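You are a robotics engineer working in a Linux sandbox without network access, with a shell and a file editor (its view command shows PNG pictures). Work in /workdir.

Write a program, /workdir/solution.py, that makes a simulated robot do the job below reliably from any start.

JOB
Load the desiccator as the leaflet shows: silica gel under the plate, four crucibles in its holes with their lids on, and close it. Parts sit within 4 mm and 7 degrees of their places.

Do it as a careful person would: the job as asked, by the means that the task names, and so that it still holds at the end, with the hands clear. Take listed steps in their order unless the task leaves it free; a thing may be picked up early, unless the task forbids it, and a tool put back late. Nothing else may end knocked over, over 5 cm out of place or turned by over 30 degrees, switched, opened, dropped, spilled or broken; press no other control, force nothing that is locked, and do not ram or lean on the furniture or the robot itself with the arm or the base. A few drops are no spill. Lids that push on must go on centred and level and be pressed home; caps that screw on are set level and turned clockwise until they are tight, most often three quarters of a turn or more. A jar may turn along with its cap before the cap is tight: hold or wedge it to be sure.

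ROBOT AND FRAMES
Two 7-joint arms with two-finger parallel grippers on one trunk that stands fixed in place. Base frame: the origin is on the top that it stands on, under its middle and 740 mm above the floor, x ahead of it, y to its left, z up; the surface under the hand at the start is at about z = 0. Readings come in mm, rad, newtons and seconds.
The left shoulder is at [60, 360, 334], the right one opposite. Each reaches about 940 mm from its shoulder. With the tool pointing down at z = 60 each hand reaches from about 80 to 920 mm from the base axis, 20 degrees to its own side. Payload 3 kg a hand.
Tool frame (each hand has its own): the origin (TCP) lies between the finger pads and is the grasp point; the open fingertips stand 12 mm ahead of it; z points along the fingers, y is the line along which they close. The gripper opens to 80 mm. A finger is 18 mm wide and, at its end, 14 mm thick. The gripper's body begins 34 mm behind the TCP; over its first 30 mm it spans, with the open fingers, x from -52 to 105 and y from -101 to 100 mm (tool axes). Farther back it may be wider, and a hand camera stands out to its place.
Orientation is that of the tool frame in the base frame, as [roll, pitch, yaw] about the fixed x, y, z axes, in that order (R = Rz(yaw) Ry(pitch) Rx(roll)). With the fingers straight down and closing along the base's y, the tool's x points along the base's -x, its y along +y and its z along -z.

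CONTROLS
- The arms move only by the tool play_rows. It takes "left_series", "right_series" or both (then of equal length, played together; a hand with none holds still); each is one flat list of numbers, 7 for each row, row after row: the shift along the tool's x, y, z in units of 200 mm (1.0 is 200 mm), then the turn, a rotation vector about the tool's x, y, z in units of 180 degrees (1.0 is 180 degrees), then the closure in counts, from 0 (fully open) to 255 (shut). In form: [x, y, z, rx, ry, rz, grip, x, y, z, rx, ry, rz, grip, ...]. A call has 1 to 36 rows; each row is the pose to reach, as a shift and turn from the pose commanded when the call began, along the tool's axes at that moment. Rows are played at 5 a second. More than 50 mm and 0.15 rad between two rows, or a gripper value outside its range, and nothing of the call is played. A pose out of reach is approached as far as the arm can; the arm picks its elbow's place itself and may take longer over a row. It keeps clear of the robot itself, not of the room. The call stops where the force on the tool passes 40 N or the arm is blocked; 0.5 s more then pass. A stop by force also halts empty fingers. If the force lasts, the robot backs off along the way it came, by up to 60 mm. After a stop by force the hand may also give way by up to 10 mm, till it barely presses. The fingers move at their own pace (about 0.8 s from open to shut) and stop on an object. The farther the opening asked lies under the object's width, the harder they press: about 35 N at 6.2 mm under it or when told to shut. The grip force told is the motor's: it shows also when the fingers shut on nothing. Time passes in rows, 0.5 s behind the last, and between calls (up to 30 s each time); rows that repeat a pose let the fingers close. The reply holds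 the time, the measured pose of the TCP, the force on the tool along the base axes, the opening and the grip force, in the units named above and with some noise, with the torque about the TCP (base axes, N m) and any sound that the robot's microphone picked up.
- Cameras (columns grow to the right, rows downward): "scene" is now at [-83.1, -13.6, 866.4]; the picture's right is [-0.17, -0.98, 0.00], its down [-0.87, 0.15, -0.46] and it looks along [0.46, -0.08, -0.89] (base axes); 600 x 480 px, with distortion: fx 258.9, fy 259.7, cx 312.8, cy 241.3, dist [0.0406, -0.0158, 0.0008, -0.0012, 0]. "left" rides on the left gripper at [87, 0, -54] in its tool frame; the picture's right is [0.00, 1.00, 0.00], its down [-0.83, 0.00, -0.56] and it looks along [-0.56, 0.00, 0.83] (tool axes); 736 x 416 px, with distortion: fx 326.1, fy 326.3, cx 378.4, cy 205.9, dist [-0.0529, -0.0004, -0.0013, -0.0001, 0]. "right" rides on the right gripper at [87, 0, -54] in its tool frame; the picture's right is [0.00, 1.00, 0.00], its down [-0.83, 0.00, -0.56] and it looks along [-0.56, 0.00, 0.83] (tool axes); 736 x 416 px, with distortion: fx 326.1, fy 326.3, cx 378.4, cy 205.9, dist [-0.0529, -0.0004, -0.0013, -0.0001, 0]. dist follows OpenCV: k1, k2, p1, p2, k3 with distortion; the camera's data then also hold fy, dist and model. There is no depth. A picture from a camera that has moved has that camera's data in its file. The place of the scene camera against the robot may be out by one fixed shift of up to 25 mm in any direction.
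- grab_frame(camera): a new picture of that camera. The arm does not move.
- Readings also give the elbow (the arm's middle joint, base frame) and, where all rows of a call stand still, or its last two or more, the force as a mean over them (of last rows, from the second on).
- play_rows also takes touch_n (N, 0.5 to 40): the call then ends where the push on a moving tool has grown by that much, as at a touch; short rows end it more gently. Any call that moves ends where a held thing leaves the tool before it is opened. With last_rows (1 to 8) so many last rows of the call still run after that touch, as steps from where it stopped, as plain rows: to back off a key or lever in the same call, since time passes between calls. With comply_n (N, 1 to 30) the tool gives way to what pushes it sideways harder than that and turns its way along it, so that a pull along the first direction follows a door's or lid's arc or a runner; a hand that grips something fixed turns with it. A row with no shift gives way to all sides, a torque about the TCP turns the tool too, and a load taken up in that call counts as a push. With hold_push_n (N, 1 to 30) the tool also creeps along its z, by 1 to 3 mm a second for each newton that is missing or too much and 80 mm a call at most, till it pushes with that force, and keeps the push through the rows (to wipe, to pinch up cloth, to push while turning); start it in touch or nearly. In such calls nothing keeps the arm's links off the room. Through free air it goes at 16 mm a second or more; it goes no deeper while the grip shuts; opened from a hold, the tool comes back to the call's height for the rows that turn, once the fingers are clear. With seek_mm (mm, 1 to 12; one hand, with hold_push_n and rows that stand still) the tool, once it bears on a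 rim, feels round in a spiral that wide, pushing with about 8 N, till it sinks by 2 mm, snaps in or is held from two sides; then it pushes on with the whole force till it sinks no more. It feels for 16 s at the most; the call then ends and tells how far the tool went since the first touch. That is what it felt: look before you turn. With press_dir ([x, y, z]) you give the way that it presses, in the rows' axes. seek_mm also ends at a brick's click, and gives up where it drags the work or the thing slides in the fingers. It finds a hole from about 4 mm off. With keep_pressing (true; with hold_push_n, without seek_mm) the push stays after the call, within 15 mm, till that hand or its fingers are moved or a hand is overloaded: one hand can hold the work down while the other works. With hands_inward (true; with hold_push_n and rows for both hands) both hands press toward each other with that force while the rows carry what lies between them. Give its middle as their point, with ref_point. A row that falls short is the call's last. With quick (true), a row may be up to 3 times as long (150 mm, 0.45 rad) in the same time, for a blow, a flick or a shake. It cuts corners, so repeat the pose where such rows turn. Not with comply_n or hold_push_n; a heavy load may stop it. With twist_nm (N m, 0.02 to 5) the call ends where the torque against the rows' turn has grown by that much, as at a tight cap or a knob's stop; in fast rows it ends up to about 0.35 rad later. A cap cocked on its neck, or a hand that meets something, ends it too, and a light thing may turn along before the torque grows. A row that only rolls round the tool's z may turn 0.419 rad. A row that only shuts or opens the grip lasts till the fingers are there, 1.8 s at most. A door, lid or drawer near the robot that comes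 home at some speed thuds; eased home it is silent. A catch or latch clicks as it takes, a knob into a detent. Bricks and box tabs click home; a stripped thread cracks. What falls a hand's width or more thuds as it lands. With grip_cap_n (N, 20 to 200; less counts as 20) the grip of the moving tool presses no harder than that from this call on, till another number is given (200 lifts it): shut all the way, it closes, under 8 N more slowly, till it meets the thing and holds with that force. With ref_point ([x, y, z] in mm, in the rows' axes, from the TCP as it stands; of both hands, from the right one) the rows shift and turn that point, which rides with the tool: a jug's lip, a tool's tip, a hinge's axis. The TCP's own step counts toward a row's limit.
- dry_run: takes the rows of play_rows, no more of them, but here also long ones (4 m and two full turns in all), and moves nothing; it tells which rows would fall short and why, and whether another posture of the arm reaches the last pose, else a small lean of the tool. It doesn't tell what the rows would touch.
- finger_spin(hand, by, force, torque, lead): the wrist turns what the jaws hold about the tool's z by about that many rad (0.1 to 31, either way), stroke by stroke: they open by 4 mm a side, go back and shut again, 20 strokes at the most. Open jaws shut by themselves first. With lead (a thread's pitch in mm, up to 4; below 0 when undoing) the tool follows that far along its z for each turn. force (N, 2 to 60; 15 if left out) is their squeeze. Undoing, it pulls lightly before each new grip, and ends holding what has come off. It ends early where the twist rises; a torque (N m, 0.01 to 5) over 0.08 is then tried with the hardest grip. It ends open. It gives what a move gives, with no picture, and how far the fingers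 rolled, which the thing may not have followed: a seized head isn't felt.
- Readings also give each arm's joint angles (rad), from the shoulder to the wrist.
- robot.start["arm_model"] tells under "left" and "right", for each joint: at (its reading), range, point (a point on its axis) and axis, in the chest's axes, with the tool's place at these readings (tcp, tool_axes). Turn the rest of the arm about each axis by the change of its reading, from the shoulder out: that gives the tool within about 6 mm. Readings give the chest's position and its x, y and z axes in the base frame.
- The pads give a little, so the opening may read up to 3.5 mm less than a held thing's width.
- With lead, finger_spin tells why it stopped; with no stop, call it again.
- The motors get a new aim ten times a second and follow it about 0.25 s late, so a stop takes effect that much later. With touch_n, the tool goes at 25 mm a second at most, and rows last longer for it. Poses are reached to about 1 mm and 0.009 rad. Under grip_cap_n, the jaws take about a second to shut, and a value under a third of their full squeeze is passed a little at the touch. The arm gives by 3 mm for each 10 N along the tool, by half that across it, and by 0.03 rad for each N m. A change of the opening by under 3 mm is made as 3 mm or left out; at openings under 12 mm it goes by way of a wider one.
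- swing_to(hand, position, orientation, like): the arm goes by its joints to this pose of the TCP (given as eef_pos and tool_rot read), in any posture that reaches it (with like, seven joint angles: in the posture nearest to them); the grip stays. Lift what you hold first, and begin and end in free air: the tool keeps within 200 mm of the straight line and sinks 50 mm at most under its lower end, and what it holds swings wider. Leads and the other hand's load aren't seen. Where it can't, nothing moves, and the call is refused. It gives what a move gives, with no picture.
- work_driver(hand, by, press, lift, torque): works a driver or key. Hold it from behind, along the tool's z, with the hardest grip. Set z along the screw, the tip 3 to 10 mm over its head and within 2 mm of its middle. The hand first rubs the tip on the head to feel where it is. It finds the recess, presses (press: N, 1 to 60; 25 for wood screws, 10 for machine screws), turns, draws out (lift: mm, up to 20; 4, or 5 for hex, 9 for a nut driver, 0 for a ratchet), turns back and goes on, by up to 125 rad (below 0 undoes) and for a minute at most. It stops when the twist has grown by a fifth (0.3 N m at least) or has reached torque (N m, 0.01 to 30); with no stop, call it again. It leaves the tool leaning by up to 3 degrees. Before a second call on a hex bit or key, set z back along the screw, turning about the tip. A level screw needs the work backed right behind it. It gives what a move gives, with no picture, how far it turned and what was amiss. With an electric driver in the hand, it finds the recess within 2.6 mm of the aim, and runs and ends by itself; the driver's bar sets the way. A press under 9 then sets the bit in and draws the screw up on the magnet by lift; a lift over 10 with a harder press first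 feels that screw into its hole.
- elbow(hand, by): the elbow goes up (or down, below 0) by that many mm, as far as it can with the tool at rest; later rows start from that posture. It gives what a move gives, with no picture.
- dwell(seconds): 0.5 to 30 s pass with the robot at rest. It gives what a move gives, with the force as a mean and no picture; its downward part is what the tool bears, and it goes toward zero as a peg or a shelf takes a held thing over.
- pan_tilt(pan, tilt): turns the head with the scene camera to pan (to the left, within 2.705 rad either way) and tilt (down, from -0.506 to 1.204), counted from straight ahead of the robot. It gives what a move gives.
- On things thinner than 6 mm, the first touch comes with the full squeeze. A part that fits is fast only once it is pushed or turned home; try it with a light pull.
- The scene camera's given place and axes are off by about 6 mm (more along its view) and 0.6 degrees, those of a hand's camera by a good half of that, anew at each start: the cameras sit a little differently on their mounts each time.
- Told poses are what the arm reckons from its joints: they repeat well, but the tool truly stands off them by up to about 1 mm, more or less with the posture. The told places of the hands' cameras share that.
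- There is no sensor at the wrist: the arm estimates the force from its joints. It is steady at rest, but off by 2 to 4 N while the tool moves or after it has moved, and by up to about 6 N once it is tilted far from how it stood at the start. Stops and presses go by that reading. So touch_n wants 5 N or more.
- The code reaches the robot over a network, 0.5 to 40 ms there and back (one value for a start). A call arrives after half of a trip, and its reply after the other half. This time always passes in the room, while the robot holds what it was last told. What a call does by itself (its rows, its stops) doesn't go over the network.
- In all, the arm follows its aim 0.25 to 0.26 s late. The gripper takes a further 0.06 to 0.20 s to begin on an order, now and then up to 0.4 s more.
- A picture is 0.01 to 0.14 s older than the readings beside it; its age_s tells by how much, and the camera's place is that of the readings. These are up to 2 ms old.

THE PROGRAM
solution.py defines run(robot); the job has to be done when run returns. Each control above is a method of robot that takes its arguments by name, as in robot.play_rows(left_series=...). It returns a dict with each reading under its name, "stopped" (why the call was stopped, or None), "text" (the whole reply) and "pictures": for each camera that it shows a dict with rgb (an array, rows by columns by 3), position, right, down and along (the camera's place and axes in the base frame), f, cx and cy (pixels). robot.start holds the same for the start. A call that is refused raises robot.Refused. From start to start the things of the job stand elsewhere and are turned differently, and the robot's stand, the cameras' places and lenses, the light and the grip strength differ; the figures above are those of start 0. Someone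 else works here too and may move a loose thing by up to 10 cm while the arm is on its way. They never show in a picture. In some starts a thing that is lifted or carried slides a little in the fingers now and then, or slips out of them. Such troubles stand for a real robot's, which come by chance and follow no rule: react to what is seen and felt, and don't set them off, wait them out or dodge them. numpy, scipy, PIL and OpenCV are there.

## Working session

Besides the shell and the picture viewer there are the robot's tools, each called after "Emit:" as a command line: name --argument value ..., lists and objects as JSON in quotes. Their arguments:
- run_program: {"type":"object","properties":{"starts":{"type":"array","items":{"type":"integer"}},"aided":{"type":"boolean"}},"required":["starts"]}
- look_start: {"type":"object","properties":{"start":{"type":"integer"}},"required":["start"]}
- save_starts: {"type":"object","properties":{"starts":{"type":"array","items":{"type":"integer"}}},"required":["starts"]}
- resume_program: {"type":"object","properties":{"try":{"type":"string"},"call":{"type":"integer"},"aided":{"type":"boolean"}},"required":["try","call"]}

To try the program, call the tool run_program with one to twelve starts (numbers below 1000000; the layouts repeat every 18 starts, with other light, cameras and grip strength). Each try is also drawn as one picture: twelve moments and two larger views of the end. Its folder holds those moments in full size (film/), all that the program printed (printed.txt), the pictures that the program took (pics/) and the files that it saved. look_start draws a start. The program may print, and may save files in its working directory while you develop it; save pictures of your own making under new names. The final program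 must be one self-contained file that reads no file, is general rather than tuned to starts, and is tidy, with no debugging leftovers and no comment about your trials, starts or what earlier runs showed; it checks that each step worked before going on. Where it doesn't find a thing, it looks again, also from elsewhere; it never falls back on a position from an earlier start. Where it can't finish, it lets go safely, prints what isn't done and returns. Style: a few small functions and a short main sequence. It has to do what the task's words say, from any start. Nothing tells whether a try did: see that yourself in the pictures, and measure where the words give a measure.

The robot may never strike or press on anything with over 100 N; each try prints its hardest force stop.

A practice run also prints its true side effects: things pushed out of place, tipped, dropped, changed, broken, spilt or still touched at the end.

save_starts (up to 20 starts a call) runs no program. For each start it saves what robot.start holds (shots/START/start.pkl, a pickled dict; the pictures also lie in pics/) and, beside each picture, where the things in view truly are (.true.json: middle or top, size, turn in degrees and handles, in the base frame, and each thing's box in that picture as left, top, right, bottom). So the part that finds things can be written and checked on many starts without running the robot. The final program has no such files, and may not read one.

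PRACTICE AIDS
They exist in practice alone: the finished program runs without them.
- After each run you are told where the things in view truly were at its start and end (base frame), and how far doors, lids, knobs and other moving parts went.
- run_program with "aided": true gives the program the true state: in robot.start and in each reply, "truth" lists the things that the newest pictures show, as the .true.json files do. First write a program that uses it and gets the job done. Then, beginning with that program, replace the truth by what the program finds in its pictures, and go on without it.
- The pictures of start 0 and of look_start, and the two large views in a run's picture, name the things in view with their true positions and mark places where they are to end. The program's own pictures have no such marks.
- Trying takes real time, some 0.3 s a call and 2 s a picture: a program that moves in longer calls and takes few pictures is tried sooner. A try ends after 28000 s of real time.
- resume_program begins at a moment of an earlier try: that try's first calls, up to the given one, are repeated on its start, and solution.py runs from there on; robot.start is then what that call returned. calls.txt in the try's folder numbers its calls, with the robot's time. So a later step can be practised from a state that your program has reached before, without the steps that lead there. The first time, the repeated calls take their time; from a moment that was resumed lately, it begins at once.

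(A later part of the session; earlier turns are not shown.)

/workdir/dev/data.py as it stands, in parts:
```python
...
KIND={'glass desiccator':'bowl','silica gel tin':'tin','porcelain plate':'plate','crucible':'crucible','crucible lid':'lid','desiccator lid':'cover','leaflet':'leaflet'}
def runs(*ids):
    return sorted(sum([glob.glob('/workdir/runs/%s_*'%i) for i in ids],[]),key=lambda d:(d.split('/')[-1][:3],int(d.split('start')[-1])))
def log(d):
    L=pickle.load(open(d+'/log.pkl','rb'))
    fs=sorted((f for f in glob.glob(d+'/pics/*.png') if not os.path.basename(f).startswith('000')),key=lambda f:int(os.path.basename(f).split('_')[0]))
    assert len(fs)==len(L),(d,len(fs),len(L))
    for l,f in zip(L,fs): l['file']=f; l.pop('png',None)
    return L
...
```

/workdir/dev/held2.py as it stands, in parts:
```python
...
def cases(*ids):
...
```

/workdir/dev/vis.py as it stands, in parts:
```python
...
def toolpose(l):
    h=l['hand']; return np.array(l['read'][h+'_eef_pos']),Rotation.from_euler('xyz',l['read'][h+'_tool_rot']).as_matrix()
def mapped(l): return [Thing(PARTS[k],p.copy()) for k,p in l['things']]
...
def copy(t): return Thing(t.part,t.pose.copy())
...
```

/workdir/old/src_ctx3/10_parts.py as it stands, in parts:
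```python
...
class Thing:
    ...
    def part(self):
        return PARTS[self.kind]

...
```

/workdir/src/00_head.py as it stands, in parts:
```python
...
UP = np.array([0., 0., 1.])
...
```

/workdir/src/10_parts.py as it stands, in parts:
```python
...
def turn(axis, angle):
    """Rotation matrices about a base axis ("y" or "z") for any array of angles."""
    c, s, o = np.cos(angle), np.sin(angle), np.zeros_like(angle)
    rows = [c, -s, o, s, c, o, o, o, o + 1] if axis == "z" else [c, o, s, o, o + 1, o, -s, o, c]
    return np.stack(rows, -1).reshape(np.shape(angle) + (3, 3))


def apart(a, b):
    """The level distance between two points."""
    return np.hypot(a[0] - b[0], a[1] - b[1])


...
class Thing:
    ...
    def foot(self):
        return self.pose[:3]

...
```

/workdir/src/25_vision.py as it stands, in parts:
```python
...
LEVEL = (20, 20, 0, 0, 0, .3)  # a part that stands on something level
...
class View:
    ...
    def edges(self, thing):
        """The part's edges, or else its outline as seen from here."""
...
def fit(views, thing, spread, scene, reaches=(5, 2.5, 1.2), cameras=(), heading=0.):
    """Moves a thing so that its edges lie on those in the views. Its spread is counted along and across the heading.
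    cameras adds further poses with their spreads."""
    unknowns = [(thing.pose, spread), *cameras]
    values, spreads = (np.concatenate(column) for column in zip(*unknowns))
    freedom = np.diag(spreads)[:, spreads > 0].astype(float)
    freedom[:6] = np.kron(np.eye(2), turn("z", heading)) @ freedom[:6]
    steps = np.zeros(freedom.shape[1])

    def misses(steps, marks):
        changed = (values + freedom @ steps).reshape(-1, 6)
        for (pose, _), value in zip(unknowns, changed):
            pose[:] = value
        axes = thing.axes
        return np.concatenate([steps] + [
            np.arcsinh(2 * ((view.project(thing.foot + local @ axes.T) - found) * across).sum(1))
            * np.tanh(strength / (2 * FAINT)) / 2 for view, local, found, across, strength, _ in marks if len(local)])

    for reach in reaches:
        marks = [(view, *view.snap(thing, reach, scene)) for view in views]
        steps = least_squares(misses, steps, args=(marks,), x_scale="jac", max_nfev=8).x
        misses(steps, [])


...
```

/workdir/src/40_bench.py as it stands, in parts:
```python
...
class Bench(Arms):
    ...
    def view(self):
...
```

```bash
cd /workdir && cat src/50_job.py
```

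```text
# ---------------------------------------------------------------- handling

GRIP_N, TOUCH_N = 30, 6
LEANS = {0: 0, 15: 6, -15: 6, -30: 6, -45: 7, 27: 8, -56: 9}  # degrees, and what each costs: it means a second grasp
LOWEST = 61.  # of the TCP in the desiccator; below that the hand would sit on the flange
BOTH = dict.fromkeys(HANDS, 0)


def grasp_point(thing, axes):
    """Where the TCP goes so that the pads lie on the thing's axis."""
    reach_down = 9 * (abs(axes[2, 0]) + abs(axes[2, 2]))
    return thing.foot + max(thing.part.hold_z, thing.part.floor_z + reach_down) * thing.axes[:, 2] - 3 * axes[:, 2]


def grasp_ways(thing, yaws=None):
    """Ways along the tool's axis to a grasp, from well above or, at a cost, from close by."""
    if yaws is not None:
        choices = [(yaw, 0, 0) for yaw in yaws]
    elif thing.part.fallen:  # the fingers close about across it, and the hand leans so that it has far to turn
        skews = abs(np.sin(YAWS) * np.sin(thing.part.fallen))
        leans = np.where(np.cos(YAWS) > 0, min(LEANS), max(LEANS))
        choices = [(thing.pose[5] + yaw, lean, 25 * skew + abs(lean - best) / 5) for lean in LEANS
                   for yaw, skew, best in zip(YAWS, skews, leans) if skew < .5 and abs(np.cos(yaw)) > .1]
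    else:
        choices = [(yaw, lean, cost) for lean, cost in LEANS.items() for yaw in YAWS]
    choices = [(pointing(yaw, np.radians(lean)), cost) for yaw, lean, cost in choices]
    return [Way(axes, grasp_point(thing, axes) - np.outer([back, back / 2, 0], axes[:, 2]), cost + extra)
            for axes, cost in choices for back, extra in ((CRUISE, 0), (60, 2))]


class Handler(Bench):
    """Takes things up and sets them down."""

    def grasp_cost(self, thing, hands, skip=()):
        return self.cost(hands, grasp_ways(thing), thing.part.width + 22, [thing, *skip])

    def stays(self, thing):
        """Looks at a thing once more. False if it is no longer where the map had it."""
        view, mapped = self.view(), thing.pose.copy()
        if match([view], thing, self.scene())[1] < .25:  # too little of it could show from here
            return True
        seen = self.locate(view, thing, LOOSE if self.within(thing) else LEVEL)
        turned = thing.part.fallen % np.pi and abs(thing.pose[5] - mapped[5]) > .2
        return seen and not turned and apart(thing.foot, mapped) < 8

    def close_in(self, thing, way):
        """Goes down a way to a grasp, looking again from afar and from close by. False if the thing has moved."""
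        if not self.stays(thing):
            return False
        self.move(grasp_point(thing, way.axes) - (thing.part.height - thing.part.hold_z + 26) * way.axes[:, 2], way.axes)
        if not self.within(thing) and not self.stays(thing):
            return False
        return self.move(grasp_point(thing, way.axes), way.axes, step=5, touch_n=8)

    def pick(self, thing, hands, yaws=None):
        inside = self.within(thing)
        opening = thing.part.width + (thing.part.play if inside else 22)
        tried = []
        while len(tried) < 5:
            ways = grasp_ways(thing, yaws)
            for way, other in product(ways, tried):  # after a miss it is better to come from another side
                way.cost += 3 * max(way.axes[:, 0] @ other.axes[:, 0], 0)
            way = self.reach(hands, ways, opening, self.desiccator() if inside else [thing])
            tried.append(way)
            self.set_grip(opening)
            if self.close_in(thing, way):
                self.set_grip(0, grip_cap_n=GRIP_N)
                if abs(self.opening - thing.part.width) < 4:
                    position, axes = self.pose()
                    self.things.remove(thing)
                    self.held = thing.moved(-position @ axes, axes.T)
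                    self.move([position + 15 * UP, way.points[0]], way.axes)
                    return
                self.set_grip(opening)
            self.move([self.pose()[0] - 20 * way.axes[:, 2], way.points[0]], way.axes)
        raise Lost(f"the {thing.kind} could not be grasped")

    def hang(self, axes):
        """From the TCP to the point under the held thing on which it would come down."""
        thing = self.held.moved(0, axes)
        return thing.foot + (UP * (thing.part.hull @ thing.axes[2]).min() if thing.part.fallen else 0)

    def lower(self, spot, axes):
        """Takes the held thing straight down to a spot. False if it met something on the way."""
        end, inside = spot - self.hang(axes), apart(spot, self.bowl.foot) < 80
        self.move([[*end[:2], self.pose()[0][2] - 10], end + (115 - spot[2] if inside else 25) * UP], axes)
        end[2] = max(end[2], LOWEST * inside)
        if self.move(end + 4 * UP, axes, step=4, touch_n=TOUCH_N):
            self.move(end, axes, step=1, touch_n=TOUCH_N)
        return self.pose()[0][2] - end[2] < 2.3

    def release(self, z):
        """Lets go of the held thing, which is to come to rest at that height."""
        thing, self.held = self.held.moved(*self.pose()), None
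        self.set_grip(thing.part.width + thing.part.play)
        thing.pose[2:5] = z, 0, 0
        self.things.append(thing)

    def withdraw(self):
        """Backs the hand up and out of the things."""
        position, axes = self.pose()
        if position[2] < 170:
            self.move([position - 25 * axes[:, 2], position - 25 * axes[:, 2] + (170 - position[2]) * UP], axes)

    def set_aside(self):
        """Sets the held thing down on a free patch of the bench, as nearly upright as the hand can turn it."""
        held, spots = self.held, np.array([(x, y, 0.) for x in range(200, 640, 40) for y in range(-400, 401, 40)])
        room = np.minimum(self.room_gaps(spots + 20 * UP), post_gaps(spots, KEEP_OUT) - 40) - held.part.radius
        costs = np.maximum(70 - room, 0) / 10 + np.linalg.norm(spots - [400, 0, 0], axis=1) / 70
        lean = -np.arcsin(held.axes[0, 2]) - np.sign(held.axes[0, 0]) * held.part.fallen
        turns = [pointing(yaw, lean.clip(*np.radians([min(LEANS), max(LEANS)]))) for yaw in YAWS[::2]]
        ways = [Way(axes, spots[i] - self.hang(axes) + np.outer([100, 50, 0], UP), costs[i], spots[i])
                for i in np.flatnonzero(room > 20) for axes in turns]
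        way = self.reach({self.active: 0}, ways, held.part.width + held.part.play)
        self.feel_held(self.view())
        self.lower(way.note, way.axes)
        self.release(0)
        self.withdraw()
        if held.part.fallen:
            self.survey()

    def slide_bowl(self, goal):
        """Takes the desiccator by its flange and slides it over the bench."""
        shift, opening = goal - self.bowl.foot, BOWL.width + 8
        ways = []
        for side, yaw in product((1, -1), (1, -1)):
            flange = side * 85 * shift / np.linalg.norm(shift) + 91 * UP
            points = self.bowl.foot + flange + [CRUISE * UP, 0 * UP, shift]
            ways.append(Way(pointing(np.arctan2(shift[1], shift[0]) + yaw * np.pi / 2), points, 1 - side, flange))
        way = self.reach(BOTH, ways, opening, self.desiccator())
        self.set_grip(opening)
        if not self.locate(self.view(), self.bowl):
            raise Lost("the desiccator is gone")
        point = self.bowl.foot + way.note
        self.move(point + 30 * UP, way.axes)
        if self.move(point, way.axes, step=5, touch_n=8):
            self.set_grip(0, grip_cap_n=GRIP_N)
            self.move(point + shift, way.axes, step=2, touch_n=25)
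            self.set_grip(opening)
        self.move(self.pose()[0] + CRUISE * UP, way.axes)
        self.locate(self.view(), self.bowl)

    def make_room(self, thing):
        """Clears the way to a thing: sets a neighbour aside, or else slides the desiccator a little away from it."""
        others = [other for other in self.things if other is not thing and other not in self.desiccator()]
        for other in sorted(others, key=lambda other: apart(other.foot, thing.foot) - other.part.radius)[:3]:
            if max(self.grasp_cost(thing, BOTH, [other]), self.grasp_cost(other, BOTH)) < np.inf:
                self.pick(other, BOTH)
                return self.set_aside()
        spots = self.home + ring(40, 0, count=16)[:, :3]
        spots = spots[self.room_gaps(spots + 10 * UP, self.desiccator()) > BOWL.radius]
        goal = max(spots, key=lambda spot: apart(spot, thing.foot), default=self.bowl.foot)
        if apart(goal, self.bowl.foot) < 10 or self.grasp_cost(thing, BOTH, self.desiccator()) == np.inf:
            raise Stuck(f"no arm gets at the {thing.kind}")
        self.slide_bowl(goal)


# ---------------------------------------------------------------- the job

class Loader(Handler):
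    """Puts the parts in their seats and checks them there."""

    def seat(self, step):
        """Where the foot of a step's part belongs, and the thing that it sits on."""
        part = STEPS[step]
        host = self.placed[1] if part is CRUCIBLE else self.placed[step - 4] if part is LID else self.bowl
        foot = host.foot + (host.axes @ HOLES[step - 2] if part is CRUCIBLE else 0)
        return np.r_[foot[:2], part.seat_z], host

    def seat_yaws(self, step):
        """The plate goes in square, as the leaflet shows it. Near the wall, the fingers have to close along it."""
        if self.held and self.held.part is PLATE:
            return np.radians([45, 135, 225, 315]) - self.held.moved(0, pointing(0)).pose[5]
        x, y, _ = self.seat(step)[0] - self.bowl.foot
        return np.arctan2(y, x) + np.array([0, np.pi]) if np.hypot(x, y) > 20 else YAWS

    def seat_ways(self, step, hang):
        """Ways from above the desiccator down to a seat, for a part whose foot lies at hang in the tool's frame."""
        ways = []
        for axes in map(pointing, self.seat_yaws(step)):
            end = self.seat(step)[0] - axes @ hang
            heights = [ABOVE - 40, 140, max(end[2], LOWEST)]
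            ways.append(Way(axes, np.array([self.bowl.foot + ABOVE * UP] + [[*end[:2], z] for z in heights])))
        return ways

    def fetch(self, part, step):
        """Takes up such a part with the fingers straight down, in a hand that can take it to the step's seat."""
        ways = self.seat_ways(step, (part.hold_z + 3) * UP)
        costs = {hand: self.cost({hand: 0}, ways, part.width + part.play, self.desiccator()) for hand in HANDS}
        hands = {hand: min(cost - min(costs.values()), 8) for hand, cost in costs.items()}
        for _ in range(8):
            costs = {thing: self.grasp_cost(thing, hands) for thing in self.loose(part.kind)}
            if not costs:
                raise Lost(f"no {part.kind} is to be seen")
            thing = min(costs, key=costs.get)
            if costs[thing] == np.inf:
                self.make_room(thing)
                continue
            self.pick(thing, hands)
            if hands[self.active] < 8 and thing.part is part and self.held.axes[2, 2] < -.99:
                return
            self.set_aside()
        raise Stuck(f"no hand can take a {part.kind} to its place")

    def look_in(self, step):
        """A picture from above the desiccator, with the desiccator and the host of a step's part measured in it."""
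        view = self.view()
        if not self.locate(view, self.bowl):
            raise Lost("the desiccator is gone")
        host = self.seat(step)[1]
        if host is not self.bowl:
            self.locate(view, host, (1, 1, 0, 0, 0, .05))
        return view

    def levelled(self, axes):
        """These tool axes, leaned a little if the held part would otherwise come down askew."""
        thing = self.held.moved(0, axes)
        if thing.tilt * thing.part.radius < 1.8:
            return axes
        return cv2.Rodrigues(thing.pose[3:] * [-1, -1, 0] * min(1, .09 / thing.tilt))[0] @ axes

    def put_in(self, step):
        """Seats the held part and lets go of it. If it does not go in, it is set aside for a fresh grasp."""
        opening = self.held.part.width + self.held.part.play
        for _ in range(3):
            way = self.reach({self.active: 0}, self.seat_ways(step, self.held.foot), opening, self.desiccator())
            self.feel_held(self.look_in(step))
            if apart(self.bowl.foot, way.points[0]) > 8:
                continue
            seated = self.lower(self.seat(step)[0], self.levelled(way.axes))
            if seated:
                self.release(STEPS[step].seat_z)
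            self.withdraw()
            self.move(way.points[0], way.axes)
            if seated:
                return
        self.set_aside()

    def sits(self, thing, step):
        """Whether a part in the desiccator is well within 4 mm and 7 degrees of its seat."""
        if not self.active or np.linalg.norm(self.pose()[0] - self.bowl.foot - ABOVE * UP) > 20:
            self.hover(BOTH)
        for _ in range(2):
            view = self.look_in(step)
            thing.pose[2:5] = thing.part.seat_z, 0, 0
            seen = self.locate(view, thing, LOOSE)
            if seen and thing.tilt < np.radians(5) and abs(thing.foot[2] - thing.part.seat_z) < 3:
                thing.pose[2:5] = thing.part.seat_z, 0, 0
                fit([view], thing, LEVEL, self.scene(), (2, 1))
                if thing.part is CRUCIBLE:  # it can only be this low in a hole, so it shows how the plate is turned
                    x, y, _ = thing.foot - self.placed[1].foot
                    self.placed[1].pose[5] = np.arctan2(y, x) - (step - 2) * np.pi / 2
                if apart(thing.foot, self.seat(step)[0]) < 3:
                    return True
            posture = self.joints(self.active)
            self.swing(np.r_[posture[:6], posture[6] + (2 if posture[6] < -.8 else -2)])
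        if not seen:
            self.things.remove(thing)
            raise Lost(f"the {thing.kind} does not show in the desiccator")
        return False

    def centre(self, tin):
        """The fingers cannot reach the tin on the desiccator's floor, so it is drawn along with a crucible's foot."""
        self.fetch(CRUCIBLE, 0)
        for _ in range(4):
            way = self.reach({self.active: 0}, self.seat_ways(0, self.held.foot), 45, self.desiccator())
            view = self.look_in(0)
            self.feel_held(view)
            miss = (self.bowl.foot - tin.foot) * [1, 1, 0] if self.locate(view, tin) else 0 * UP
            if np.linalg.norm(miss) < 2:
                break
            self.lower(tin.foot + (TIN.height - 2.5) * UP, way.axes)
            position, axes = self.pose()
            self.move(position + miss * (1 + 3 / np.linalg.norm(miss)) - .7 * UP, axes, step=2)
            self.move([self.pose()[0] + 30 * UP, way.points[0]], axes)
        self.set_aside()

    def load(self, step):
        """Sees to it that a step's part sits in its seat."""
        part = STEPS[step]
        self.placed.pop(step, None)
        for _ in range(8):
            try:
                thing = next(filter(self.within, self.loose(part.kind)), None)
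                if thing and self.sits(thing, step):
                    self.placed[step] = thing
                    return
                if thing and part is TIN:
                    self.centre(thing)
                    continue
                if thing:
                    self.pick(thing, BOTH, self.seat_yaws(step))
                else:
                    self.fetch(part, step)
                self.put_in(step)
            except Lost:
                self.withdraw()
                self.set_grip(30)
                self.survey()
                if self.missing(part.kind) and not any(map(self.within, self.loose(part.kind))):
                    self.things.append(standing(part, self.seat(step)[0]))
        raise Stuck(f"the {part.kind} would not go into its place")

    def get_ready(self):
        for self.active in HANDS:
            position, axes = self.pose()
            self.grip[self.active] = 160
            self.move([*position[:2], 450], axes, step=40)
        for self.active in HANDS:
            self.park()

    def stand_down(self):
        """Sets down whatever is still held and takes the hands away."""
        with suppress(Stuck, Lost):
            if self.held:
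                self.withdraw()
                self.set_aside()
        with suppress(Stuck, Lost):
            if self.active:
                self.withdraw()
                self.park()


# Each crucible is looked at again before the lids go on, and each lid before the cover.
ORDER = [0, 1, 2, 3, 4, 5, 2, 3, 4, 6, 7, 8, 9, 6, 7, 8, 10]


def run(robot):
    loader = Loader(robot)
    try:
        loader.get_ready()
        loader.survey()
        for step in ORDER:
            loader.load(step)
        print("The desiccator is loaded and closed.")
    except (Stuck, robot.Refused) as why:
        left = [part.kind for step, part in enumerate(STEPS) if step not in loader.placed]
        print(f"Stopped: {why}. Not in place: {', '.join(left)}.")
    loader.stand_down()
```

```bash
cd /workdir && cat dev/held2.py dev/vis.py dev/trace.py dev/build.sh dev/sum.sh; ls runs | tail -30
```

```text
import sys; sys.path.insert(0,'/workdir/dev')
from vis import *
def cases(*ids):
    for d in runs(*ids):
        try: L=log(d)
        except Exception: continue
        for i,l in enumerate(L):
            if l['held'] and l['truth'] and '/' not in l['held'][0]:
                p,ax=toolpose(l); held=Thing(PARTS[l['held'][0]],l['held'][1].copy()); th=held.moved(p,ax)
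                T=[t for t in l['truth'] if KIND.get(t['name'])==th.kind]
                if not T: continue
                mid=lambda t:t.foot+t.axes[:,2]*t.part.height/2
                t=min(T,key=lambda t:np.linalg.norm(t['centre']-mid(th)))
                if np.linalg.norm(t['centre']-mid(th))>20: continue
                yield d,i,l,th,t,ax,mid
if __name__=='__main__':
    R={}
    for d,i,l,th,t,ax,mid in cases(*sys.argv[1:]):
        v=view(l); g=copy(th); fit([v],g,LOOSE,[]); m=match([v],g,[])
        e0=(mid(th)-t['centre'])@ax; e1=(mid(g)-t['centre'])@ax
        R.setdefault(th.kind,[]).append(np.r_[e0,e1,m[0]])
        if max(abs(e0).max(),abs(e1).max())>2.4: print(d.split('/')[-1],i,th.kind,l['tag'].split('/')[-1],'nominal',e0.round(1),'felt',e1.round(1),'tilt',t['tilt'],round(np.degrees(g.tilt)),'m',np.round(m,2))
    for k,r in R.items():
        r=np.array(r); print(k,len(r),'mean',r.mean(0),'sd',r.std(0))
import sys,glob; sys.path.insert(0,'/workdir/dev')
import data
from data import runs,log,sheet,KIND
exec(''.join(open(f).read() for f in sorted(glob.glob('/workdir/src/[012]*.py'))))

PARTS={p.kind:p for p in (LEAFLET,BOWL,COVER,PLATE,TIN,CRUCIBLE,LID)}; PARTS.update({'%s/%.0f'%(p.kind,np.degrees(p.fallen)):p for p in sum(FALLEN,[])})
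def upright(k,foot,yaw=0.): return standing(PARTS[k],foot,yaw)
np.set_printoptions(precision=2,suppress=True,linewidth=170)
def balls_of(read,hand):
    out=[MAST,[(x,y,z,r) for x,y,r,top in FEET for z in np.arange(top-r*.5,0,-50)]]
    for h in HANDS:
        c,r=arm_balls(h,np.array(read[h+'_joint angles']),[finger_balls(read[h+'_grip_width'])])
        b=np.c_[c,r]
        if h==hand:
            p=np.array(read[h+'_eef_pos']); ax=Rotation.from_euler('xyz',read[h+'_tool_rot']).as_matrix()
            f=finger_balls(read[h+'_grip_width']); b=np.vstack([b[:MIDDLE],np.c_[p+f[:,:3]@ax.T,f[:,3]+2]])
        out.append(b)
    return np.vstack(out)
def view(l,mounts=None):
    v=View(data.pic(l),(mounts or l['mounts'])[l['hand']],balls_of(l['read'],l['hand'])); v.l=l; return v
def toolpose(l):
    h=l['hand']; return np.array(l['read'][h+'_eef_pos']),Rotation.from_euler('xyz',l['read'][h+'_tool_rot']).as_matrix()
def mapped(l): return [Thing(PARTS[k],p.copy()) for k,p in l['things']]
def truth(l):
    out=[]
    for t in l['truth']:
        k=KIND.get(t['name'])
        if k=='leaflet':
            a=np.radians(t['yaw']+90); th=upright(k,np.r_[np.array(t['centre'][:2])-96.5*np.array([np.cos(a),np.sin(a)]),0],a)
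        elif k:
            f=np.array(t['centre'],float)-PARTS[k].height/2*UP
            if f[2]<2: f[2]=0
            th=upright(k,f,np.radians(t['yaw']+45))
        else: continue
        th.t=t; out.append(th)
    return out
def copy(t): return Thing(t.part,t.pose.copy())
def draw(v,things,scene,scale=2,crop=None,reach=1):
    im=cv2.resize(np.ascontiguousarray(v.picture['rgb']),None,fx=scale,fy=scale,interpolation=cv2.INTER_CUBIC)
    for t in things:
        loc,found,_,s,o=v.snap(t,reach,scene)
        for u,si,oi in zip(v.project(t.foot+loc@t.axes.T),s,o):
            cv2.circle(im,tuple(int(x) for x in np.round((u+.5)*scale-.5)),1,(0,255,0) if si>FAINT and abs(oi)<1.2 else (255,0,0),-1)
    if crop: im=im[max(0,crop[1]*scale):crop[3]*scale,max(0,crop[0]*scale):crop[2]*scale]
    return im
def around(v,p,r): 
    u=v.project(np.array(p,float)).astype(int); return [u[0]-r,u[1]-r,u[0]+r,u[1]+r]
def calibrated(L):
    mounts={h:np.zeros(6) for h in HANDS}
    V=[view(l,mounts) for l in L[1:13]]
    b=next(copy(t) for l in L[1:13] for t in truth(l) if t.kind=='bowl'); b0=b.pose.copy()
    fit(V,b,LEVEL,[],(10,5,2,1),[(m,MOUNT) for m in mounts.values()]+[(v.sway,SWAY) for v in V])
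    return mounts,V,b,b0
YAWS = np.radians(np.arange(-180, 180, 15))


# ======== development tracing
import time as _time, pickle as _pickle, traceback as _tb
_KIND={'glass desiccator':'bowl','silica gel tin':'tin','porcelain plate':'plate','crucible':'crucible','crucible lid':'lid','desiccator lid':'cover'}
_run = run
def _name(t): return t.kind + ('/%.0f' % np.degrees(t.part.fallen) if t.part.fallen else '')
def run(robot):
    np.set_printoptions(precision=1, suppress=True, linewidth=200)
    out = open('out.txt', 'w'); LOG = []; stack = []; state = {}; spent = {}; t0 = _time.time()
    def P(*a): print(*a, file=out, flush=True)
    grab = robot.grab_frame
    class Robot:
        def __getattr__(self, k):
            f = getattr(robot, k)
            if k not in ('play_rows', 'swing_to', 'dry_run'): return f
            def g(**a):
                t = _time.time()
                try: return f(**a)
                finally: spent[k] = spent.get(k, 0) + _time.time() - t; state['n'] = state.get('n', 0) + 1
            return g
        def grab_frame(self, camera):
            t = _time.time(); r = grab(camera=camera); spent['pic'] = spent.get('pic', 0) + _time.time() - t; state['n'] = state.get('n', 0) + 1; A = state['A']
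            state['truth'] = r.get('truth', [])
            LOG.append(dict(tag='/'.join(stack), hand=camera, pic={k: v for k, v in r['pictures'][camera].items() if k != 'rgb'}, truth=state['truth'],
                read={k: v for k, v in A.read.items() if k not in ('pictures', 'truth', 'arm_model')}, mounts={h: m.copy() for h, m in A.mounts.items()},
                things=[(_name(t), t.pose.copy()) for t in A.things], leaflet=A.leaflet and A.leaflet.pose.copy(), held=A.held and (_name(A.held), A.held.pose.copy())))
            return r
    def true(thing):
        c = [t for t in state.get('truth', []) if _KIND.get(t['name']) == thing.kind]
        mid = thing.foot + thing.axes[:, 2] * thing.part.height / 2
        return min(c, key=lambda t: np.linalg.norm(t['centre'] - mid)) if c else None
    def err(thing):
        t = true(thing); return t and (thing.foot + thing.axes[:, 2] * thing.part.height / 2 - t['centre'], t['tilt'])
    def wrap(name, after=None):
        f = getattr(Loader, name)
        def g(A, *a, **k):
            state['A'] = A; stack.append(name + ''.join(':' + x.kind for x in a if isinstance(x, Thing)))
            try: r = f(A, *a, **k)
            except (Lost, Stuck, robot.Refused) as e:
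                if not getattr(e, 'told', 0): e.told = 1; P('!!', type(e).__name__, str(e)[:150], '/'.join(stack), A.active and A.pose()[0], 't%.0f' % A.read['clock'], 'pic', len(LOG) - 1, 'call', state.get('n'))
                raise
            finally: stack.pop()
            if after: after(A, r, *a, **k)
            return r
        setattr(Loader, name, g)
    def called(A, r, control, **k):
        if r['stopped'] and 'as was asked' not in r['stopped']: P('!! STOP', control, r['stopped'][:90], '/'.join(stack), A.pose()[0], 't%.0f' % r['clock'])
    def surveyed(A, r, *a):
        P('survey t%.0f' % A.read['clock'], len(A.things), 'pic', len(LOG) - 1, 'call', state['n'], ' '.join('%s(%d,%d)%s' % (t.kind[:2], *t.foot[:2], ' FALLEN%.0f yaw %.0f' % tuple(np.degrees([t.part.fallen, t.pose[5]])) if t.part.fallen else '') for t in A.things if t.part.fallen), [(t['name'], t['centre'], t['tilt'], t['yaw']) for t in {t['name'] + str(t['centre']): t for l in LOG[-6:] for t in l['truth'] if t['tilt'] > 10 and t['name'] in _KIND}.values()])
    def sat(A, r, thing, step):
        t, h = true(thing), true(A.seat(step)[1]); seat = A.seat(step)[0]
        tr = t and h and (np.array(t['centre']) - h['centre'] - (seat - A.seat(step)[1].foot))[:2]
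        bad = t and h and (np.linalg.norm(tr) > 3.6 or t['tilt'] > 6)
        if state.get('sat') != id(thing) and id(thing) in state.setdefault('seen', set()) and r and not bad: return
        state.setdefault('seen', set()).add(id(thing)); state['sat'] = id(thing); state.setdefault('keep', []).append(thing)
        P('!! BAD' if bad and r else '  ' if r else '!! no', 'sits', step, thing.kind, thing.foot - seat, 'tilt %.0f' % np.degrees(thing.tilt), 'true', tr, t and t['tilt'], 'pic', len(LOG) - 1)
    def lowered(A, r, foot, axes, *a):
        P('  ' if r else '!! miss', 'lower', A.held.kind, 'dz %.1f' % (A.pose()[0][2] + A.hang(A.pose()[1])[2] - foot[2]), 'touch' if A.read['stopped'] else '', 'held', A.held.foot, np.degrees(A.held.axes[:2, 2]), state.get('helderr'))
    def felt(A, r, view):
        e = err(A.held.moved(*A.pose())); b = err(A.bowl)
        state['helderr'] = e and b and ((e[0] - b[0]) @ A.pose()[1], e[1])
    def closed(A, r, thing, way):
        if not r: P('!! close_in', thing.kind, thing.foot, A.read['stopped'] and 'touch', 'pic', len(LOG) - 1)
    def picked(A, r, thing, *a, **k):
        P('pick', _name(thing), thing.foot, A.active[0], 'lean %.0f' % np.degrees(-np.arcsin(A.held.axes[0, 2])), 'w%.1f' % A.opening, 't%.0f' % A.read['clock'])
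    hooks = dict(call=called, survey=surveyed, sits=sat, lower=lowered, feel_held=felt, close_in=closed, pick=picked,
                 calibrate=lambda A, r, v: P('mounts', *[np.r_[m[:3], np.degrees(m[3:])] for m in A.mounts.values()]),
                 slide_bowl=lambda A, r, g: P('!! slid', g, A.bowl.foot, err(A.bowl)), make_room=lambda A, r, t: P('!! made room', t.kind, t.foot), centre=lambda A, r, t: P('!! centred', t.foot - A.bowl.foot))
    for name in ('call survey sits lower feel_held close_in pick calibrate centre put_in set_aside fetch reach load get_ready look_in slide_bowl make_room').split():
        if hasattr(Loader, name): wrap(name, hooks.get(name))
    try: _run(Robot())
    except Exception: P('CRASH', _tb.format_exc()); raise
    finally:
        _pickle.dump(LOG, open('log.pkl', 'wb')); A = state['A']
        P('END placed', len(A.placed), 't%.0f' % A.read['clock'], 'real %.0f cpu %.0f' % (_time.time() - t0, _time.process_time()), {k: round(v) for k, v in spent.items()}, 'pics', len(LOG))
cd /workdir; if [ "$1" = final ]; then cat src/*.py > solution.py; else cat src/*.py dev/trace.py > solution.py; fi; python -c "import solution" && wc -l src/*.py | tail -1
for d in $(ls -d /workdir/runs/$1_* | sort -V); do echo "== $(basename $d)"; grep -E '^(!!|END|CRASH|survey|Trace|  File|[A-Za-z]*Error)' $d/out.txt | cut -c1-${2:-170}; done
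019_start3
019_start4
019_start5
020_start11
020_start14
020_start7
021_start10
021_start5
021_start6
021_start7
021_start8
021_start9
022_start11
022_start14
022_start5
022_start7
023_start11
023_start14
023_start5
023_start7
024_start14
025_start7
026_start11
026_start12
026_start13
026_start14
026_start15
026_start16
026_start17
026_start36
```

```bash
cd /workdir && cat runs/026_start14/out.txt | cut -c1-200 | head -220
```

```text
mounts [-2.9  3.1  1.2 -0.2  0.5  0.1] [ 0.9  2.5  3.1 -0.  -0.  -0.1]
survey t61 12 pic 11 call 49  []
pick tin [141.6  63.9   0. ] r lean 0 w57.0 t89
!! Refused it found no way there; nothing moved load/put_in/reach/call [140.2  62.5 146.2] t89 pic 13 call 61
!! Refused it found no way there; nothing moved load/put_in/reach/call [140.2  62.5 146.2] t89 pic 13 call 62
   lower tin dz 30.2  held [-0.3 -0.  25.6] [-0.1  0.3] (array([ 2. ,  0.6, -0.4]), 0)
   sits 0 tin [-1.4  1.3  0. ] tilt 0 true [-2.  1.] 0 pic 15
pick plate [468.2 117.1   0. ] r lean -0 w17.5 t118
   lower plate dz 0.1  held [ 1.1  1.4 41.6] [0.1 0.2] (array([-0. , -0.2,  0.2]), 0)
   sits 1 plate [-0.   0.9  0. ] tilt 0 true [0. 1.] 0 pic 19
pick crucible [231.3 142.4   0. ] r lean -0 w38.5 t145
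   lower crucible dz 0.1  held [-0.4 -0.5 35.2] [0.4 0.4] (array([ 0.8,  0.5, -0.4]), 0)
   sits 2 crucible [ 0. -0.  0.] tilt 0 true [ 0.1 -0.5] 0 pic 23
pick crucible [505.3 320.6   0. ] l lean -0 w38.2 t178
   lower crucible dz 0.8  held [-0.3 -0.7 34.2] [0.4 1.4] (array([ 1. ,  0.5, -0.6]), 1)
   sits 3 crucible [-0.1 -0.1  0. ] tilt 0 true [-0.  -0.4] 0 pic 27
pick crucible [202.6 -40.6   0. ] l lean -0 w38.2 t209
   lower crucible dz 0.4  held [-0.1 -0.4 34.5] [ 1.5 -0.5] (array([ 0.8, -1. , -0. ]), 0)
   sits 4 crucible [ 0.1 -0.1  0. ] tilt 0 true [0.1 0.7] 0 pic 31
!! close_in crucible [292.9 -28.8   0. ] None pic 33
!! close_in crucible [301.7 -44.5   0. ] None pic 34
pick crucible [301.5 -45.    0. ] l lean -30 w38.0 t262
   lower crucible dz 0.4  held [-15.2   0.   30.2] [29.1  0.8] (array([ 1.6, -0.8,  1. ]), 1)
pick crucible [397.8  39.8   0. ] l lean -0 w37.8 t285
   lower crucible dz 0.6  held [-0.3 -1.  34.7] [1.7 2.8] (array([0.9, 1.1, 1.1]), 6)
!! BAD sits 5 crucible [0. 0. 0.] tilt 0 true [ 2.6 -2.3] 8 pic 41
pick lid [ 189.7 -136.5    0. ] l lean -0 w10.8 t315
   lower lid dz -0.3  held [ 0.4  0.6 24.8] [3.5 0.3] (array([ 0.2,  0.6, -0.1]), 0)
   sits 6 lid [0.4 0.7 0. ] tilt 0 true [0. 0.] 1 pic 48
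pick lid [ 157.5 -230.3    0. ] l lean -0 w10.8 t349
   lower lid dz 0.3  held [ 0.   0.3 24.4] [ 1.3 -0.1] (array([ 0.4, -0.1,  0.5]), 0)
   sits 7 lid [-0.3  0.1  0. ] tilt 0 true [0. 0.] 0 pic 52
pick lid [ 256.2 -511.3    0. ] r lean -30 w10.8 t377
   lower lid dz 1.6 touch held [-12.5  -0.4  21.4] [28.4 -0.4] (array([ 0.8, -1.6, -1.5]), 0)
pick lid [399.5  38.3   0. ] l lean 0 w11.0 t406
   lower lid dz -0.0  held [ 0.2 -0.2 24.2] [ 1.9 -0.4] (array([ 0.4, -0.1,  0.2]), 0)
   sits 8 lid [0.2 0.3 0. ] tilt 0 true [0. 0.] 0 pic 59
pick lid [ 188.9 -438.2    0. ] r lean -45 w11.0 t435
   lower lid dz 1.2 touch held [-21.6  -0.1  23.2] [38.9 -0. ] (array([ 0.1,  0. , -1. ]), 1)
pick lid [400.5  38.6   0. ] l lean -0 w11.0 t464
   lower lid dz 0.9  held [ 0.8  0.3 24.8] [ 2.1 -0.2] (array([0.7, 0.9, 1.2]), 0)
!! BAD sits 9 lid [0.2 0.4 0. ] tilt 0 true [-2.  3.] 5 pic 66
pick cover [ 408.6 -405.8    0. ] r lean 0 w33.8 t497
   lower cover dz -0.1  held [-0.7 -0.7 70.4] [-0.2  0.1] (array([-0.3, -0.3,  0.6]), 0)
   sits 10 cover [-0.2  0.2  0. ] tilt 0 true [0. 0.] 0 pic 73
END placed 11 t512 real 517 cpu 33 {'play_rows': 245, 'swing_to': 169, 'dry_run': 4, 'pic': 49} pics 74
```

```bash
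cd /workdir && cp -r src old/src_ctx5 && python - <<'E'
import re
p='src/25_vision.py'; s=open(p).read()
s=s.replace('''    """Moves a thing so that its edges lie on those in the views. Its spread is counted along and across the heading.
    cameras adds further poses with their spreads."""
''','''    """Moves a thing so that its edges lie on those in the views. Its spread is counted at the height of its rim,
    along and across the heading. cameras adds further poses with their spreads."""
''')
s=s.replace('''    freedom[:6] = np.kron(np.eye(2), turn("z", heading)) @ freedom[:6]
''','''    freedom[:6] = np.kron(np.eye(2), turn("z", heading)) @ freedom[:6]
    freedom[:3] += np.cross(views[0].edges(thing)[0, 2] * UP, freedom[3:6], axis=0)
''')
open(p,'w').write(s)
E
cat > dev/held3.py <<'E'
import sys; sys.path.insert(0,'/workdir/dev')
from held2 import *
S={'tight':(.8,.6,3,.02,.05,.05),'mid':(.8,.6,3,.06,.06,.05),'loose':(1,1,3,.15,.15,.05)}
R={}
for d,i,l,th,t,ax,mid in cases(*sys.argv[1:]):
    if th.tilt>.2: continue
    v=view(l); row=[t['tilt']]
    for k,sp in S.items():
        g=copy(th); fit([v],g,sp,[],heading=np.arctan2(-ax[0,1],ax[1,1]))
        row+=[np.degrees(g.tilt),*((mid(g)-t['centre'])@ax)]
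    R.setdefault(th.kind,[]).append(row)
    if t['tilt']>=2 or row[-4]>3.5: print(d.split('/')[-1],i,th.kind,np.round(row,1))
for k,r in R.items():
    r=np.array(r); print(k,len(r)); 
    for j,n in enumerate(S):
        e=r[:,1+4*j]-r[:,0]; print('  ',n,'tilt err mean %.1f max %.1f min %.1f'%(e.mean(),e.max(),e.min()),'pos sd',r[:,2+4*j:5+4*j].std(0))
E
python dev/held3.py 019 021 026
```

```text
019_start0 29 crucible [ 1.   3.  -0.5  0.1 -0.3  3.1 -0.4 -0.1 -0.2  3.6 -0.7 -0.1 -0.3]
019_start0 47 lid [ 0.   2.2  0.4 -0.   0.6  2.6  0.4 -0.   0.5  3.5  0.4 -0.1  0.3]
019_start0 51 lid [ 0.   2.3  1.5 -0.8  0.8  2.4  1.5 -0.8  0.8  4.2  1.7 -0.9  0.2]
019_start0 62 lid [ 0.   0.4  1.4  0.9 -0.5  2.3  1.4  0.7 -0.4  4.5  1.2  0.4 -0.2]
019_start0 65 lid [ 1.   3.  -0.3  0.1  0.2  3.4 -0.3  0.1  0.1  4.  -0.3  0.1 -0.1]
019_start1 22 crucible [ 2.   1.7  0.2 -0.4  0.3  1.8  0.2 -0.4  0.4  1.8  0.3 -0.4  0.3]
019_start1 41 lid [ 0.   2.2 -0.7 -0.9  1.2  2.7 -0.7 -0.9  1.1  5.  -0.4 -0.9  0.3]
019_start1 59 lid [ 0.   2.6 -0.6 -1.7  0.7  3.1 -0.6 -1.7  0.5  4.3 -0.5 -1.7  0.2]
019_start2 41 lid [ 0.   2.1 -0.1  0.5 -0.2  2.1 -0.1  0.5 -0.2  4.  -0.1  0.5 -0.5]
019_start2 45 lid [ 0.   2.3  0.5  0.1 -0.9  2.7  0.5  0.1 -1.   4.   0.6  0.1 -1.4]
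019_start2 56 lid [ 0.   2.6  0.8 -0.3 -0.4  2.9  0.9 -0.3 -0.5  4.   1.  -0.3 -0.9]
019_start3 35 crucible [ 0.   1.9 -0.1  0.7 -1.1  2.5 -0.3  0.6 -1.2  6.7 -1.6  0.4 -1.7]
019_start3 53 lid [ 0.   2.2 -0.5  0.9  0.   2.5 -0.5  0.9 -0.1  3.5 -0.4  1.  -0.4]
019_start4 41 lid [ 0.   2.7 -0.3  0.7  0.2  3.3 -0.3  0.7  0.1  5.2 -0.1  0.7 -0.4]
019_start4 45 lid [ 0.   2.3  0.1 -0.8  0.4  2.5 -0.  -0.9  0.7  4.8  0.5 -0.8 -0.5]
019_start4 56 lid [ 0.   2.9 -0.3  0.9 -0.3  3.5 -0.3  0.9 -0.4  5.  -0.3  0.9 -0.6]
021_start5 41 lid [ 0.   2.9 -0.6 -0.2 -0.   3.6 -0.6 -0.2 -0.2  5.7 -0.6 -0.2 -0.5]
021_start5 45 lid [0.  1.3 1.  0.3 1.  1.5 0.9 0.4 1.  3.8 1.3 0.4 0.1]
021_start5 49 lid [ 0.   2.  -0.7  0.7  0.4  2.8 -0.6  0.7  0.2  4.8 -0.5  0.7 -0.4]
021_start5 56 lid [ 0.   1.8  0.5 -0.2 -0.2  2.2  0.5 -0.2 -0.3  3.9  0.4 -0.3 -0.6]
021_start6 26 crucible [ 2.   1.8 -0.8 -0.8  0.7  1.9 -0.8 -0.9  0.7  2.  -0.9 -0.9  0.7]
021_start6 34 crucible [ 2.   1.8  0.1 -0.4  0.1  1.9  0.1 -0.4  0.1  1.9  0.2 -0.4  0.1]
021_start6 44 lid [ 0.   2.5 -0.1  0.3  0.6  3.1 -0.1  0.3  0.4  5.3  0.1  0.3 -0.1]
021_start6 62 lid [ 0.   3.  -0.3 -0.4  0.3  3.5 -0.2 -0.3  0.2  5.3 -0.1 -0.4 -0.1]
021_start7 43 lid [ 0.   2.3  0.6 -0.7  0.1  2.9  0.6 -0.7  0.1  4.9  0.7 -0.7 -0.3]
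021_start7 47 lid [ 0.   3.2  1.  -0.2 -0.3  3.3  1.  -0.2 -0.2  4.9  1.1 -0.2 -0.6]
021_start8 51 lid [0.  2.6 0.2 0.4 0.8 3.  0.2 0.4 0.7 3.8 0.3 0.4 0.5]
021_start8 64 lid [ 0.   2.9  0.3 -0.7  0.   3.4  0.3 -0.7 -0.1  3.6  0.3 -0.7 -0.1]
021_start9 62 lid [0.  2.  0.2 0.2 0.3 2.4 0.2 0.2 0.2 3.7 0.2 0.2 0. ]
021_start10 35 crucible [ 0.   3.7 -1.1 -0.6  1.7  3.8 -1.1 -0.5  1.7  3.9 -1.  -0.6  1.6]
021_start10 50 lid [ 1.   2.  -0.4 -0.1  0.4  2.5 -0.3 -0.1  0.3  3.9 -0.3 -0.1 -0.1]
021_start10 54 lid [ 0.   1.  -0.  -1.3  2.6  1.8 -0.1 -1.4  2.5  4.8  0.2 -1.4  1.7]
021_start10 61 lid [ 0.   1.3  0.5 -0.2  1.1  1.6  0.5 -0.2  1.   3.6  0.7 -0.2  0.4]
021_start10 62 lid [ 2.   4.1  4.2 -0.3 -4.3  4.6  4.3 -0.3 -4.5  4.3  4.3 -0.3 -4.5]
021_start10 63 lid [ 2.   4.8  4.4 -0.8 -4.2  3.2  3.8 -0.7 -3.2  2.4  3.7 -0.7 -2.8]
021_start10 64 lid [ 4.   3.1  2.2 -0.4 -2.6  3.   2.2 -0.5 -2.6  0.7  0.8 -0.2 -0.5]
021_start10 67 lid [ 0.   1.3  1.7 -0.1  0.2  2.   1.9 -0.1 -0.2  4.5  2.4 -0.2 -1.2]
021_start10 74 lid [ 0.   2.6  1.   1.   0.2  3.1  1.   1.   0.1  5.   1.1  1.  -0.3]
026_start11 41 lid [ 0.   2.2  0.8 -0.3  0.5  2.7  0.9 -0.2  0.3  5.1  1.  -0.2 -0.2]
026_start11 45 lid [ 0.   1.9  0.5 -0.3  0.7  2.3  0.6 -0.3  0.6  4.4  0.6 -0.3  0.2]
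026_start11 49 lid [ 0.   3.9  0.2  0.  -0.6  4.1  0.2  0.  -0.6  4.1  0.3 -0.  -0.7]
026_start11 52 lid [ 1.   3.   0.9 -0.3  0.1  3.3  0.9 -0.3  0.   5.6  1.  -0.3 -0.5]
026_start11 59 lid [ 0.   2.3  0.3  0.1  0.9  3.3  0.4  0.1  0.7  7.6  0.7  0.1 -0.3]
026_start12 53 lid [ 1.   2.2  0.7 -0.3  0.1  2.7  0.7 -0.3 -0.   5.5  1.  -0.2 -0.8]
026_start12 57 lid [ 0.   2.1  0.8 -0.   0.9  2.2  0.7 -0.   1.   4.5  1.  -0.   0.2]
026_start12 61 lid [ 0.   2.7  0.4 -0.5  0.2  3.4  0.4 -0.5  0.   6.1  0.7 -0.5 -0.7]
026_start12 65 lid [ 0.   0.4  0.1 -0.  -0.6  2.8  0.1  0.3 -0.4  5.2  0.2  0.6 -0.3]
026_start12 68 lid [ 0.   2.1 -0.  -0.2  0.5  2.6  0.  -0.2  0.4  4.4  0.1 -0.2 -0.1]
026_start13 41 lid [ 0.   2.9 -0.1  0.8  1.1  3.7 -0.   0.8  0.9  6.6  0.4  0.7 -0.1]
026_start14 40 crucible [ 6.   5.   0.3 -0.3  1.3  7.3  0.7 -1.4  0.5  7.5  1.  -1.4  0.4]
026_start14 47 lid [ 0.   3.1  0.7  0.6  0.2  4.8  0.9  0.6 -0.1 11.2  1.1  0.6 -0.5]
026_start14 51 lid [0.  1.7 0.5 0.6 0.3 2.1 0.5 0.6 0.3 4.9 0.5 0.7 0. ]
026_start14 58 lid [ 0.   1.4 -0.6 -0.4  0.6  2.1 -0.5 -0.4  0.4  4.4 -0.3 -0.4 -0.2]
026_start15 29 crucible [ 2.   1.7  0.4  0.7 -1.   2.3  0.8  0.4 -1.2  2.2  0.5  0.5 -1. ]
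026_start15 47 lid [ 0.   0.7 -0.5  0.5  0.2  3.3 -0.3  0.6  0.6  6.  -0.1  0.5  0. ]
026_start15 62 lid [ 0.   2.5  1.3 -0.8 -0.1  3.7  1.2 -0.6 -0.2  7.2  1.2 -0.7 -0.8]
026_start16 51 lid [ 0.   2.2 -1.1 -0.1  0.6  2.7 -1.1 -0.2  0.5  5.2 -1.1 -0.2  0.2]
026_start16 62 lid [ 0.   2.3  0.3 -0.5  0.3  2.9  0.3 -0.5  0.2 12.3  0.8 -0.6 -0.4]
026_start16 69 lid [ 0.   4.1  0.5 -0.4  0.6  5.3  0.7 -0.4  0.3  8.4  0.8 -0.4 -0.3]
026_start17 41 lid [ 0.   2.3 -0.7 -0.2  1.2  3.  -0.7 -0.2  1.   6.2 -0.3 -0.2  0.1]
026_start17 49 lid [ 0.   2.1  0.2  1.3 -0.1  2.6  0.2  1.3 -0.2  4.4  0.4  1.4 -0.8]
026_start17 53 lid [ 0.   3.2 -0.   0.1 -0.2  3.4 -0.1  0.1 -0.2  3.5 -0.   0.1 -0.3]
026_start36 44 lid [ 0.   2.8 -0.  -0.2  0.6  3.2  0.  -0.2  0.5  5.7  0.2 -0.1 -0.1]
026_start36 48 lid [0.  1.3 0.5 0.9 1.  1.8 0.5 0.9 0.8 4.8 0.8 0.9 0. ]
tin 23
   tight tilt err mean 0.5 max 1.1 min -0.6 pos sd [0.69 0.7  0.4 ]
   mid tilt err mean 0.5 max 1.5 min -0.5 pos sd [0.7  0.7  0.42]
   loose tilt err mean 0.5 max 1.6 min -0.5 pos sd [0.71 0.75 0.4 ]
plate 20
   tight tilt err mean 0.3 max 0.5 min 0.1 pos sd [0.59 0.58 0.32]
   mid tilt err mean 0.3 max 0.5 min 0.1 pos sd [0.59 0.58 0.32]
   loose tilt err mean 0.3 max 0.5 min 0.1 pos sd [0.6  0.59 0.32]
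crucible 96
   tight tilt err mean 0.7 max 3.7 min -1.0 pos sd [0.75 0.74 0.56]
   mid tilt err mean 0.8 max 3.8 min -0.8 pos sd [0.76 0.74 0.56]
   loose tilt err mean 0.9 max 6.7 min -0.8 pos sd [0.78 0.77 0.57]
lid 108
   tight tilt err mean 1.6 max 4.1 min -0.9 pos sd [0.97 0.65 0.99]
   mid tilt err mean 2.0 max 5.3 min -1.0 pos sd [0.95 0.65 0.95]
   loose tilt err mean 3.4 max 12.3 min -3.3 pos sd [0.94 0.66 0.82]
cover 19
   tight tilt err mean 0.2 max 0.5 min -0.4 pos sd [0.64 0.88 0.49]
   mid tilt err mean 0.2 max 0.5 min -0.4 pos sd [0.64 0.88 0.49]
   loose tilt err mean 0.2 max 0.5 min -0.4 pos sd [0.65 0.89 0.49]
```

```bash
cd /workdir && cat > dev/sits2.py <<'E'
import sys; sys.path.insert(0,'/workdir/dev')
from vis import *
from multiprocessing import Pool
S={'loose':(3,3,3,.07,.07,.05),'looser':(3,3,3,.15,.15,.05)}
def one(d):
    L=log(d); out=[]
    I=[i for i,l in enumerate(L) if 'sits' in l['tag']]
    for a in I:
      for b in I:
        la,lb=L[a],L[b]
        if not(a<b<a+9) or la['hand']!=lb['hand']: continue
        dq=la['read'][la['hand']+'_joint angles'][6]-lb['read'][lb['hand']+'_joint angles'][6]
        ya,yb=[np.arctan2(toolpose(l)[1][1,0],toolpose(l)[1][0,0]) for l in (la,lb)]
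        if not 1.4<abs((ya-yb+np.pi)%(2*np.pi)-np.pi)<3.2: continue
        V=[view(la),view(lb)]; M=mapped(lb); bowl=next(t for t in M if t.kind=='bowl')
        for v in V:
            g=copy(bowl); fit([v],g,LEVEL,M); v.sway[:3]=(bowl.foot-g.foot)@v.told
        for th in mapped(la):
            if th.foot[2]<3 or th.kind not in('crucible','lid'): continue
            if th.kind=='crucible' and any(t.kind=='lid' and t.foot[2]>3 and apart(t.foot,th.foot)<10 for t in M): continue
            th=min([t for t in M if t.kind==th.kind],key=lambda t:np.linalg.norm(t.foot-th.foot))
            T=[t for t in lb['truth'] if KIND.get(t['name'])==th.kind]
            if not T: continue
            t=min(T,key=lambda t:np.linalg.norm(t['centre']-th.foot-th.part.height/2*UP))
            sc=[x for x in M if x is not th]; row=[t['tilt']]
            for sp in S.values():
                g=copy(th); fit(V[:1],g,sp,sc); s=np.degrees(g.tilt); fit(V,g,sp,sc,(2,1)); row+=[s,np.degrees(g.tilt),g.foot[2]-g.part.seat_z]
            out.append((d.split('/')[-1],a,b,th.kind,row))
    return out
if __name__=='__main__':
    R={}
    for o in sum(Pool(8).map(one,runs(*sys.argv[1:])),[]):
        R.setdefault(o[3],[]).append(o[4])
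        if o[4][0]>=3 or o[4][5]>3.6: print(*o[:4],np.round(o[4],1))
    for k,r in R.items():
        r=np.array(r); print(k,len(r),'err mean',(r[:,[1,2,4,5]]-r[:,:1]).mean(0),'max',(r[:,[1,2,4,5]]-r[:,:1]).max(0),'dz',r[:,[3,6]].mean(0),r[:,[3,6]].std(0))
E
nproc; OMP_NUM_THREADS=1 python dev/sits2.py 021 026
```

```text
2
021_start7 37 44 crucible [6.  1.8 3.5 0.7 2.9 3.6 0.7]
021_start7 38 44 crucible [6.  1.8 3.4 0.7 2.8 3.6 0.7]
021_start7 39 44 crucible [6.  2.  3.4 0.7 3.  3.5 0.7]
021_start7 40 44 crucible [6.  2.1 3.5 0.7 3.3 3.6 0.7]
021_start7 40 48 crucible [6.  2.1 3.9 0.6 3.3 4.2 0.6]
021_start7 44 48 crucible [6.  3.3 4.  0.3 3.7 4.  0.3]
021_start8 23 27 crucible [ 0.   1.4  3.2 -1.3  1.9  4.  -1.2]
021_start10 36 44 crucible [ 0.   1.5  3.6 -2.2  1.8  3.7 -2.2]
026_start14 41 48 crucible [8.  3.7 6.5 0.8 7.3 6.7 0.8]
026_start14 42 48 crucible [8.  4.3 6.5 0.8 8.  6.7 0.8]
026_start14 43 48 crucible [8.  4.  6.6 0.8 7.4 6.8 0.8]
026_start14 44 48 crucible [8.  4.2 6.5 0.8 7.6 6.8 0.8]
026_start14 44 52 crucible [8.  4.2 6.1 0.8 7.6 6.6 0.9]
026_start14 48 52 crucible [8.  6.2 7.2 0.7 6.9 7.2 0.7]
026_start14 52 59 crucible [8.  5.8 8.2 1.2 7.2 8.6 1.3]
026_start15 34 41 crucible [3.  2.6 2.3 0.4 3.1 2.3 0.4]
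026_start15 34 42 crucible [3.  2.6 2.4 0.4 3.1 2.4 0.3]
026_start15 41 48 crucible [3.  2.2 4.1 0.3 2.6 4.2 0.3]
026_start15 42 48 crucible [3.  2.2 4.  0.3 2.6 4.2 0.3]
026_start15 43 48 crucible [3.  2.3 4.2 0.3 2.7 4.3 0.3]
026_start15 44 48 crucible [3.  2.2 4.1 0.3 2.6 4.2 0.3]
crucible 232 err mean [0.33 0.8  0.71 0.87] max [1.94 3.56 2.33 4.04] dz [0.19 0.19] [0.47 0.47]
lid 171 err mean [0.38 0.55 0.66 0.61] max [1.7  1.51 2.15 1.87] dz [0.69 0.69] [0.35 0.36]
```

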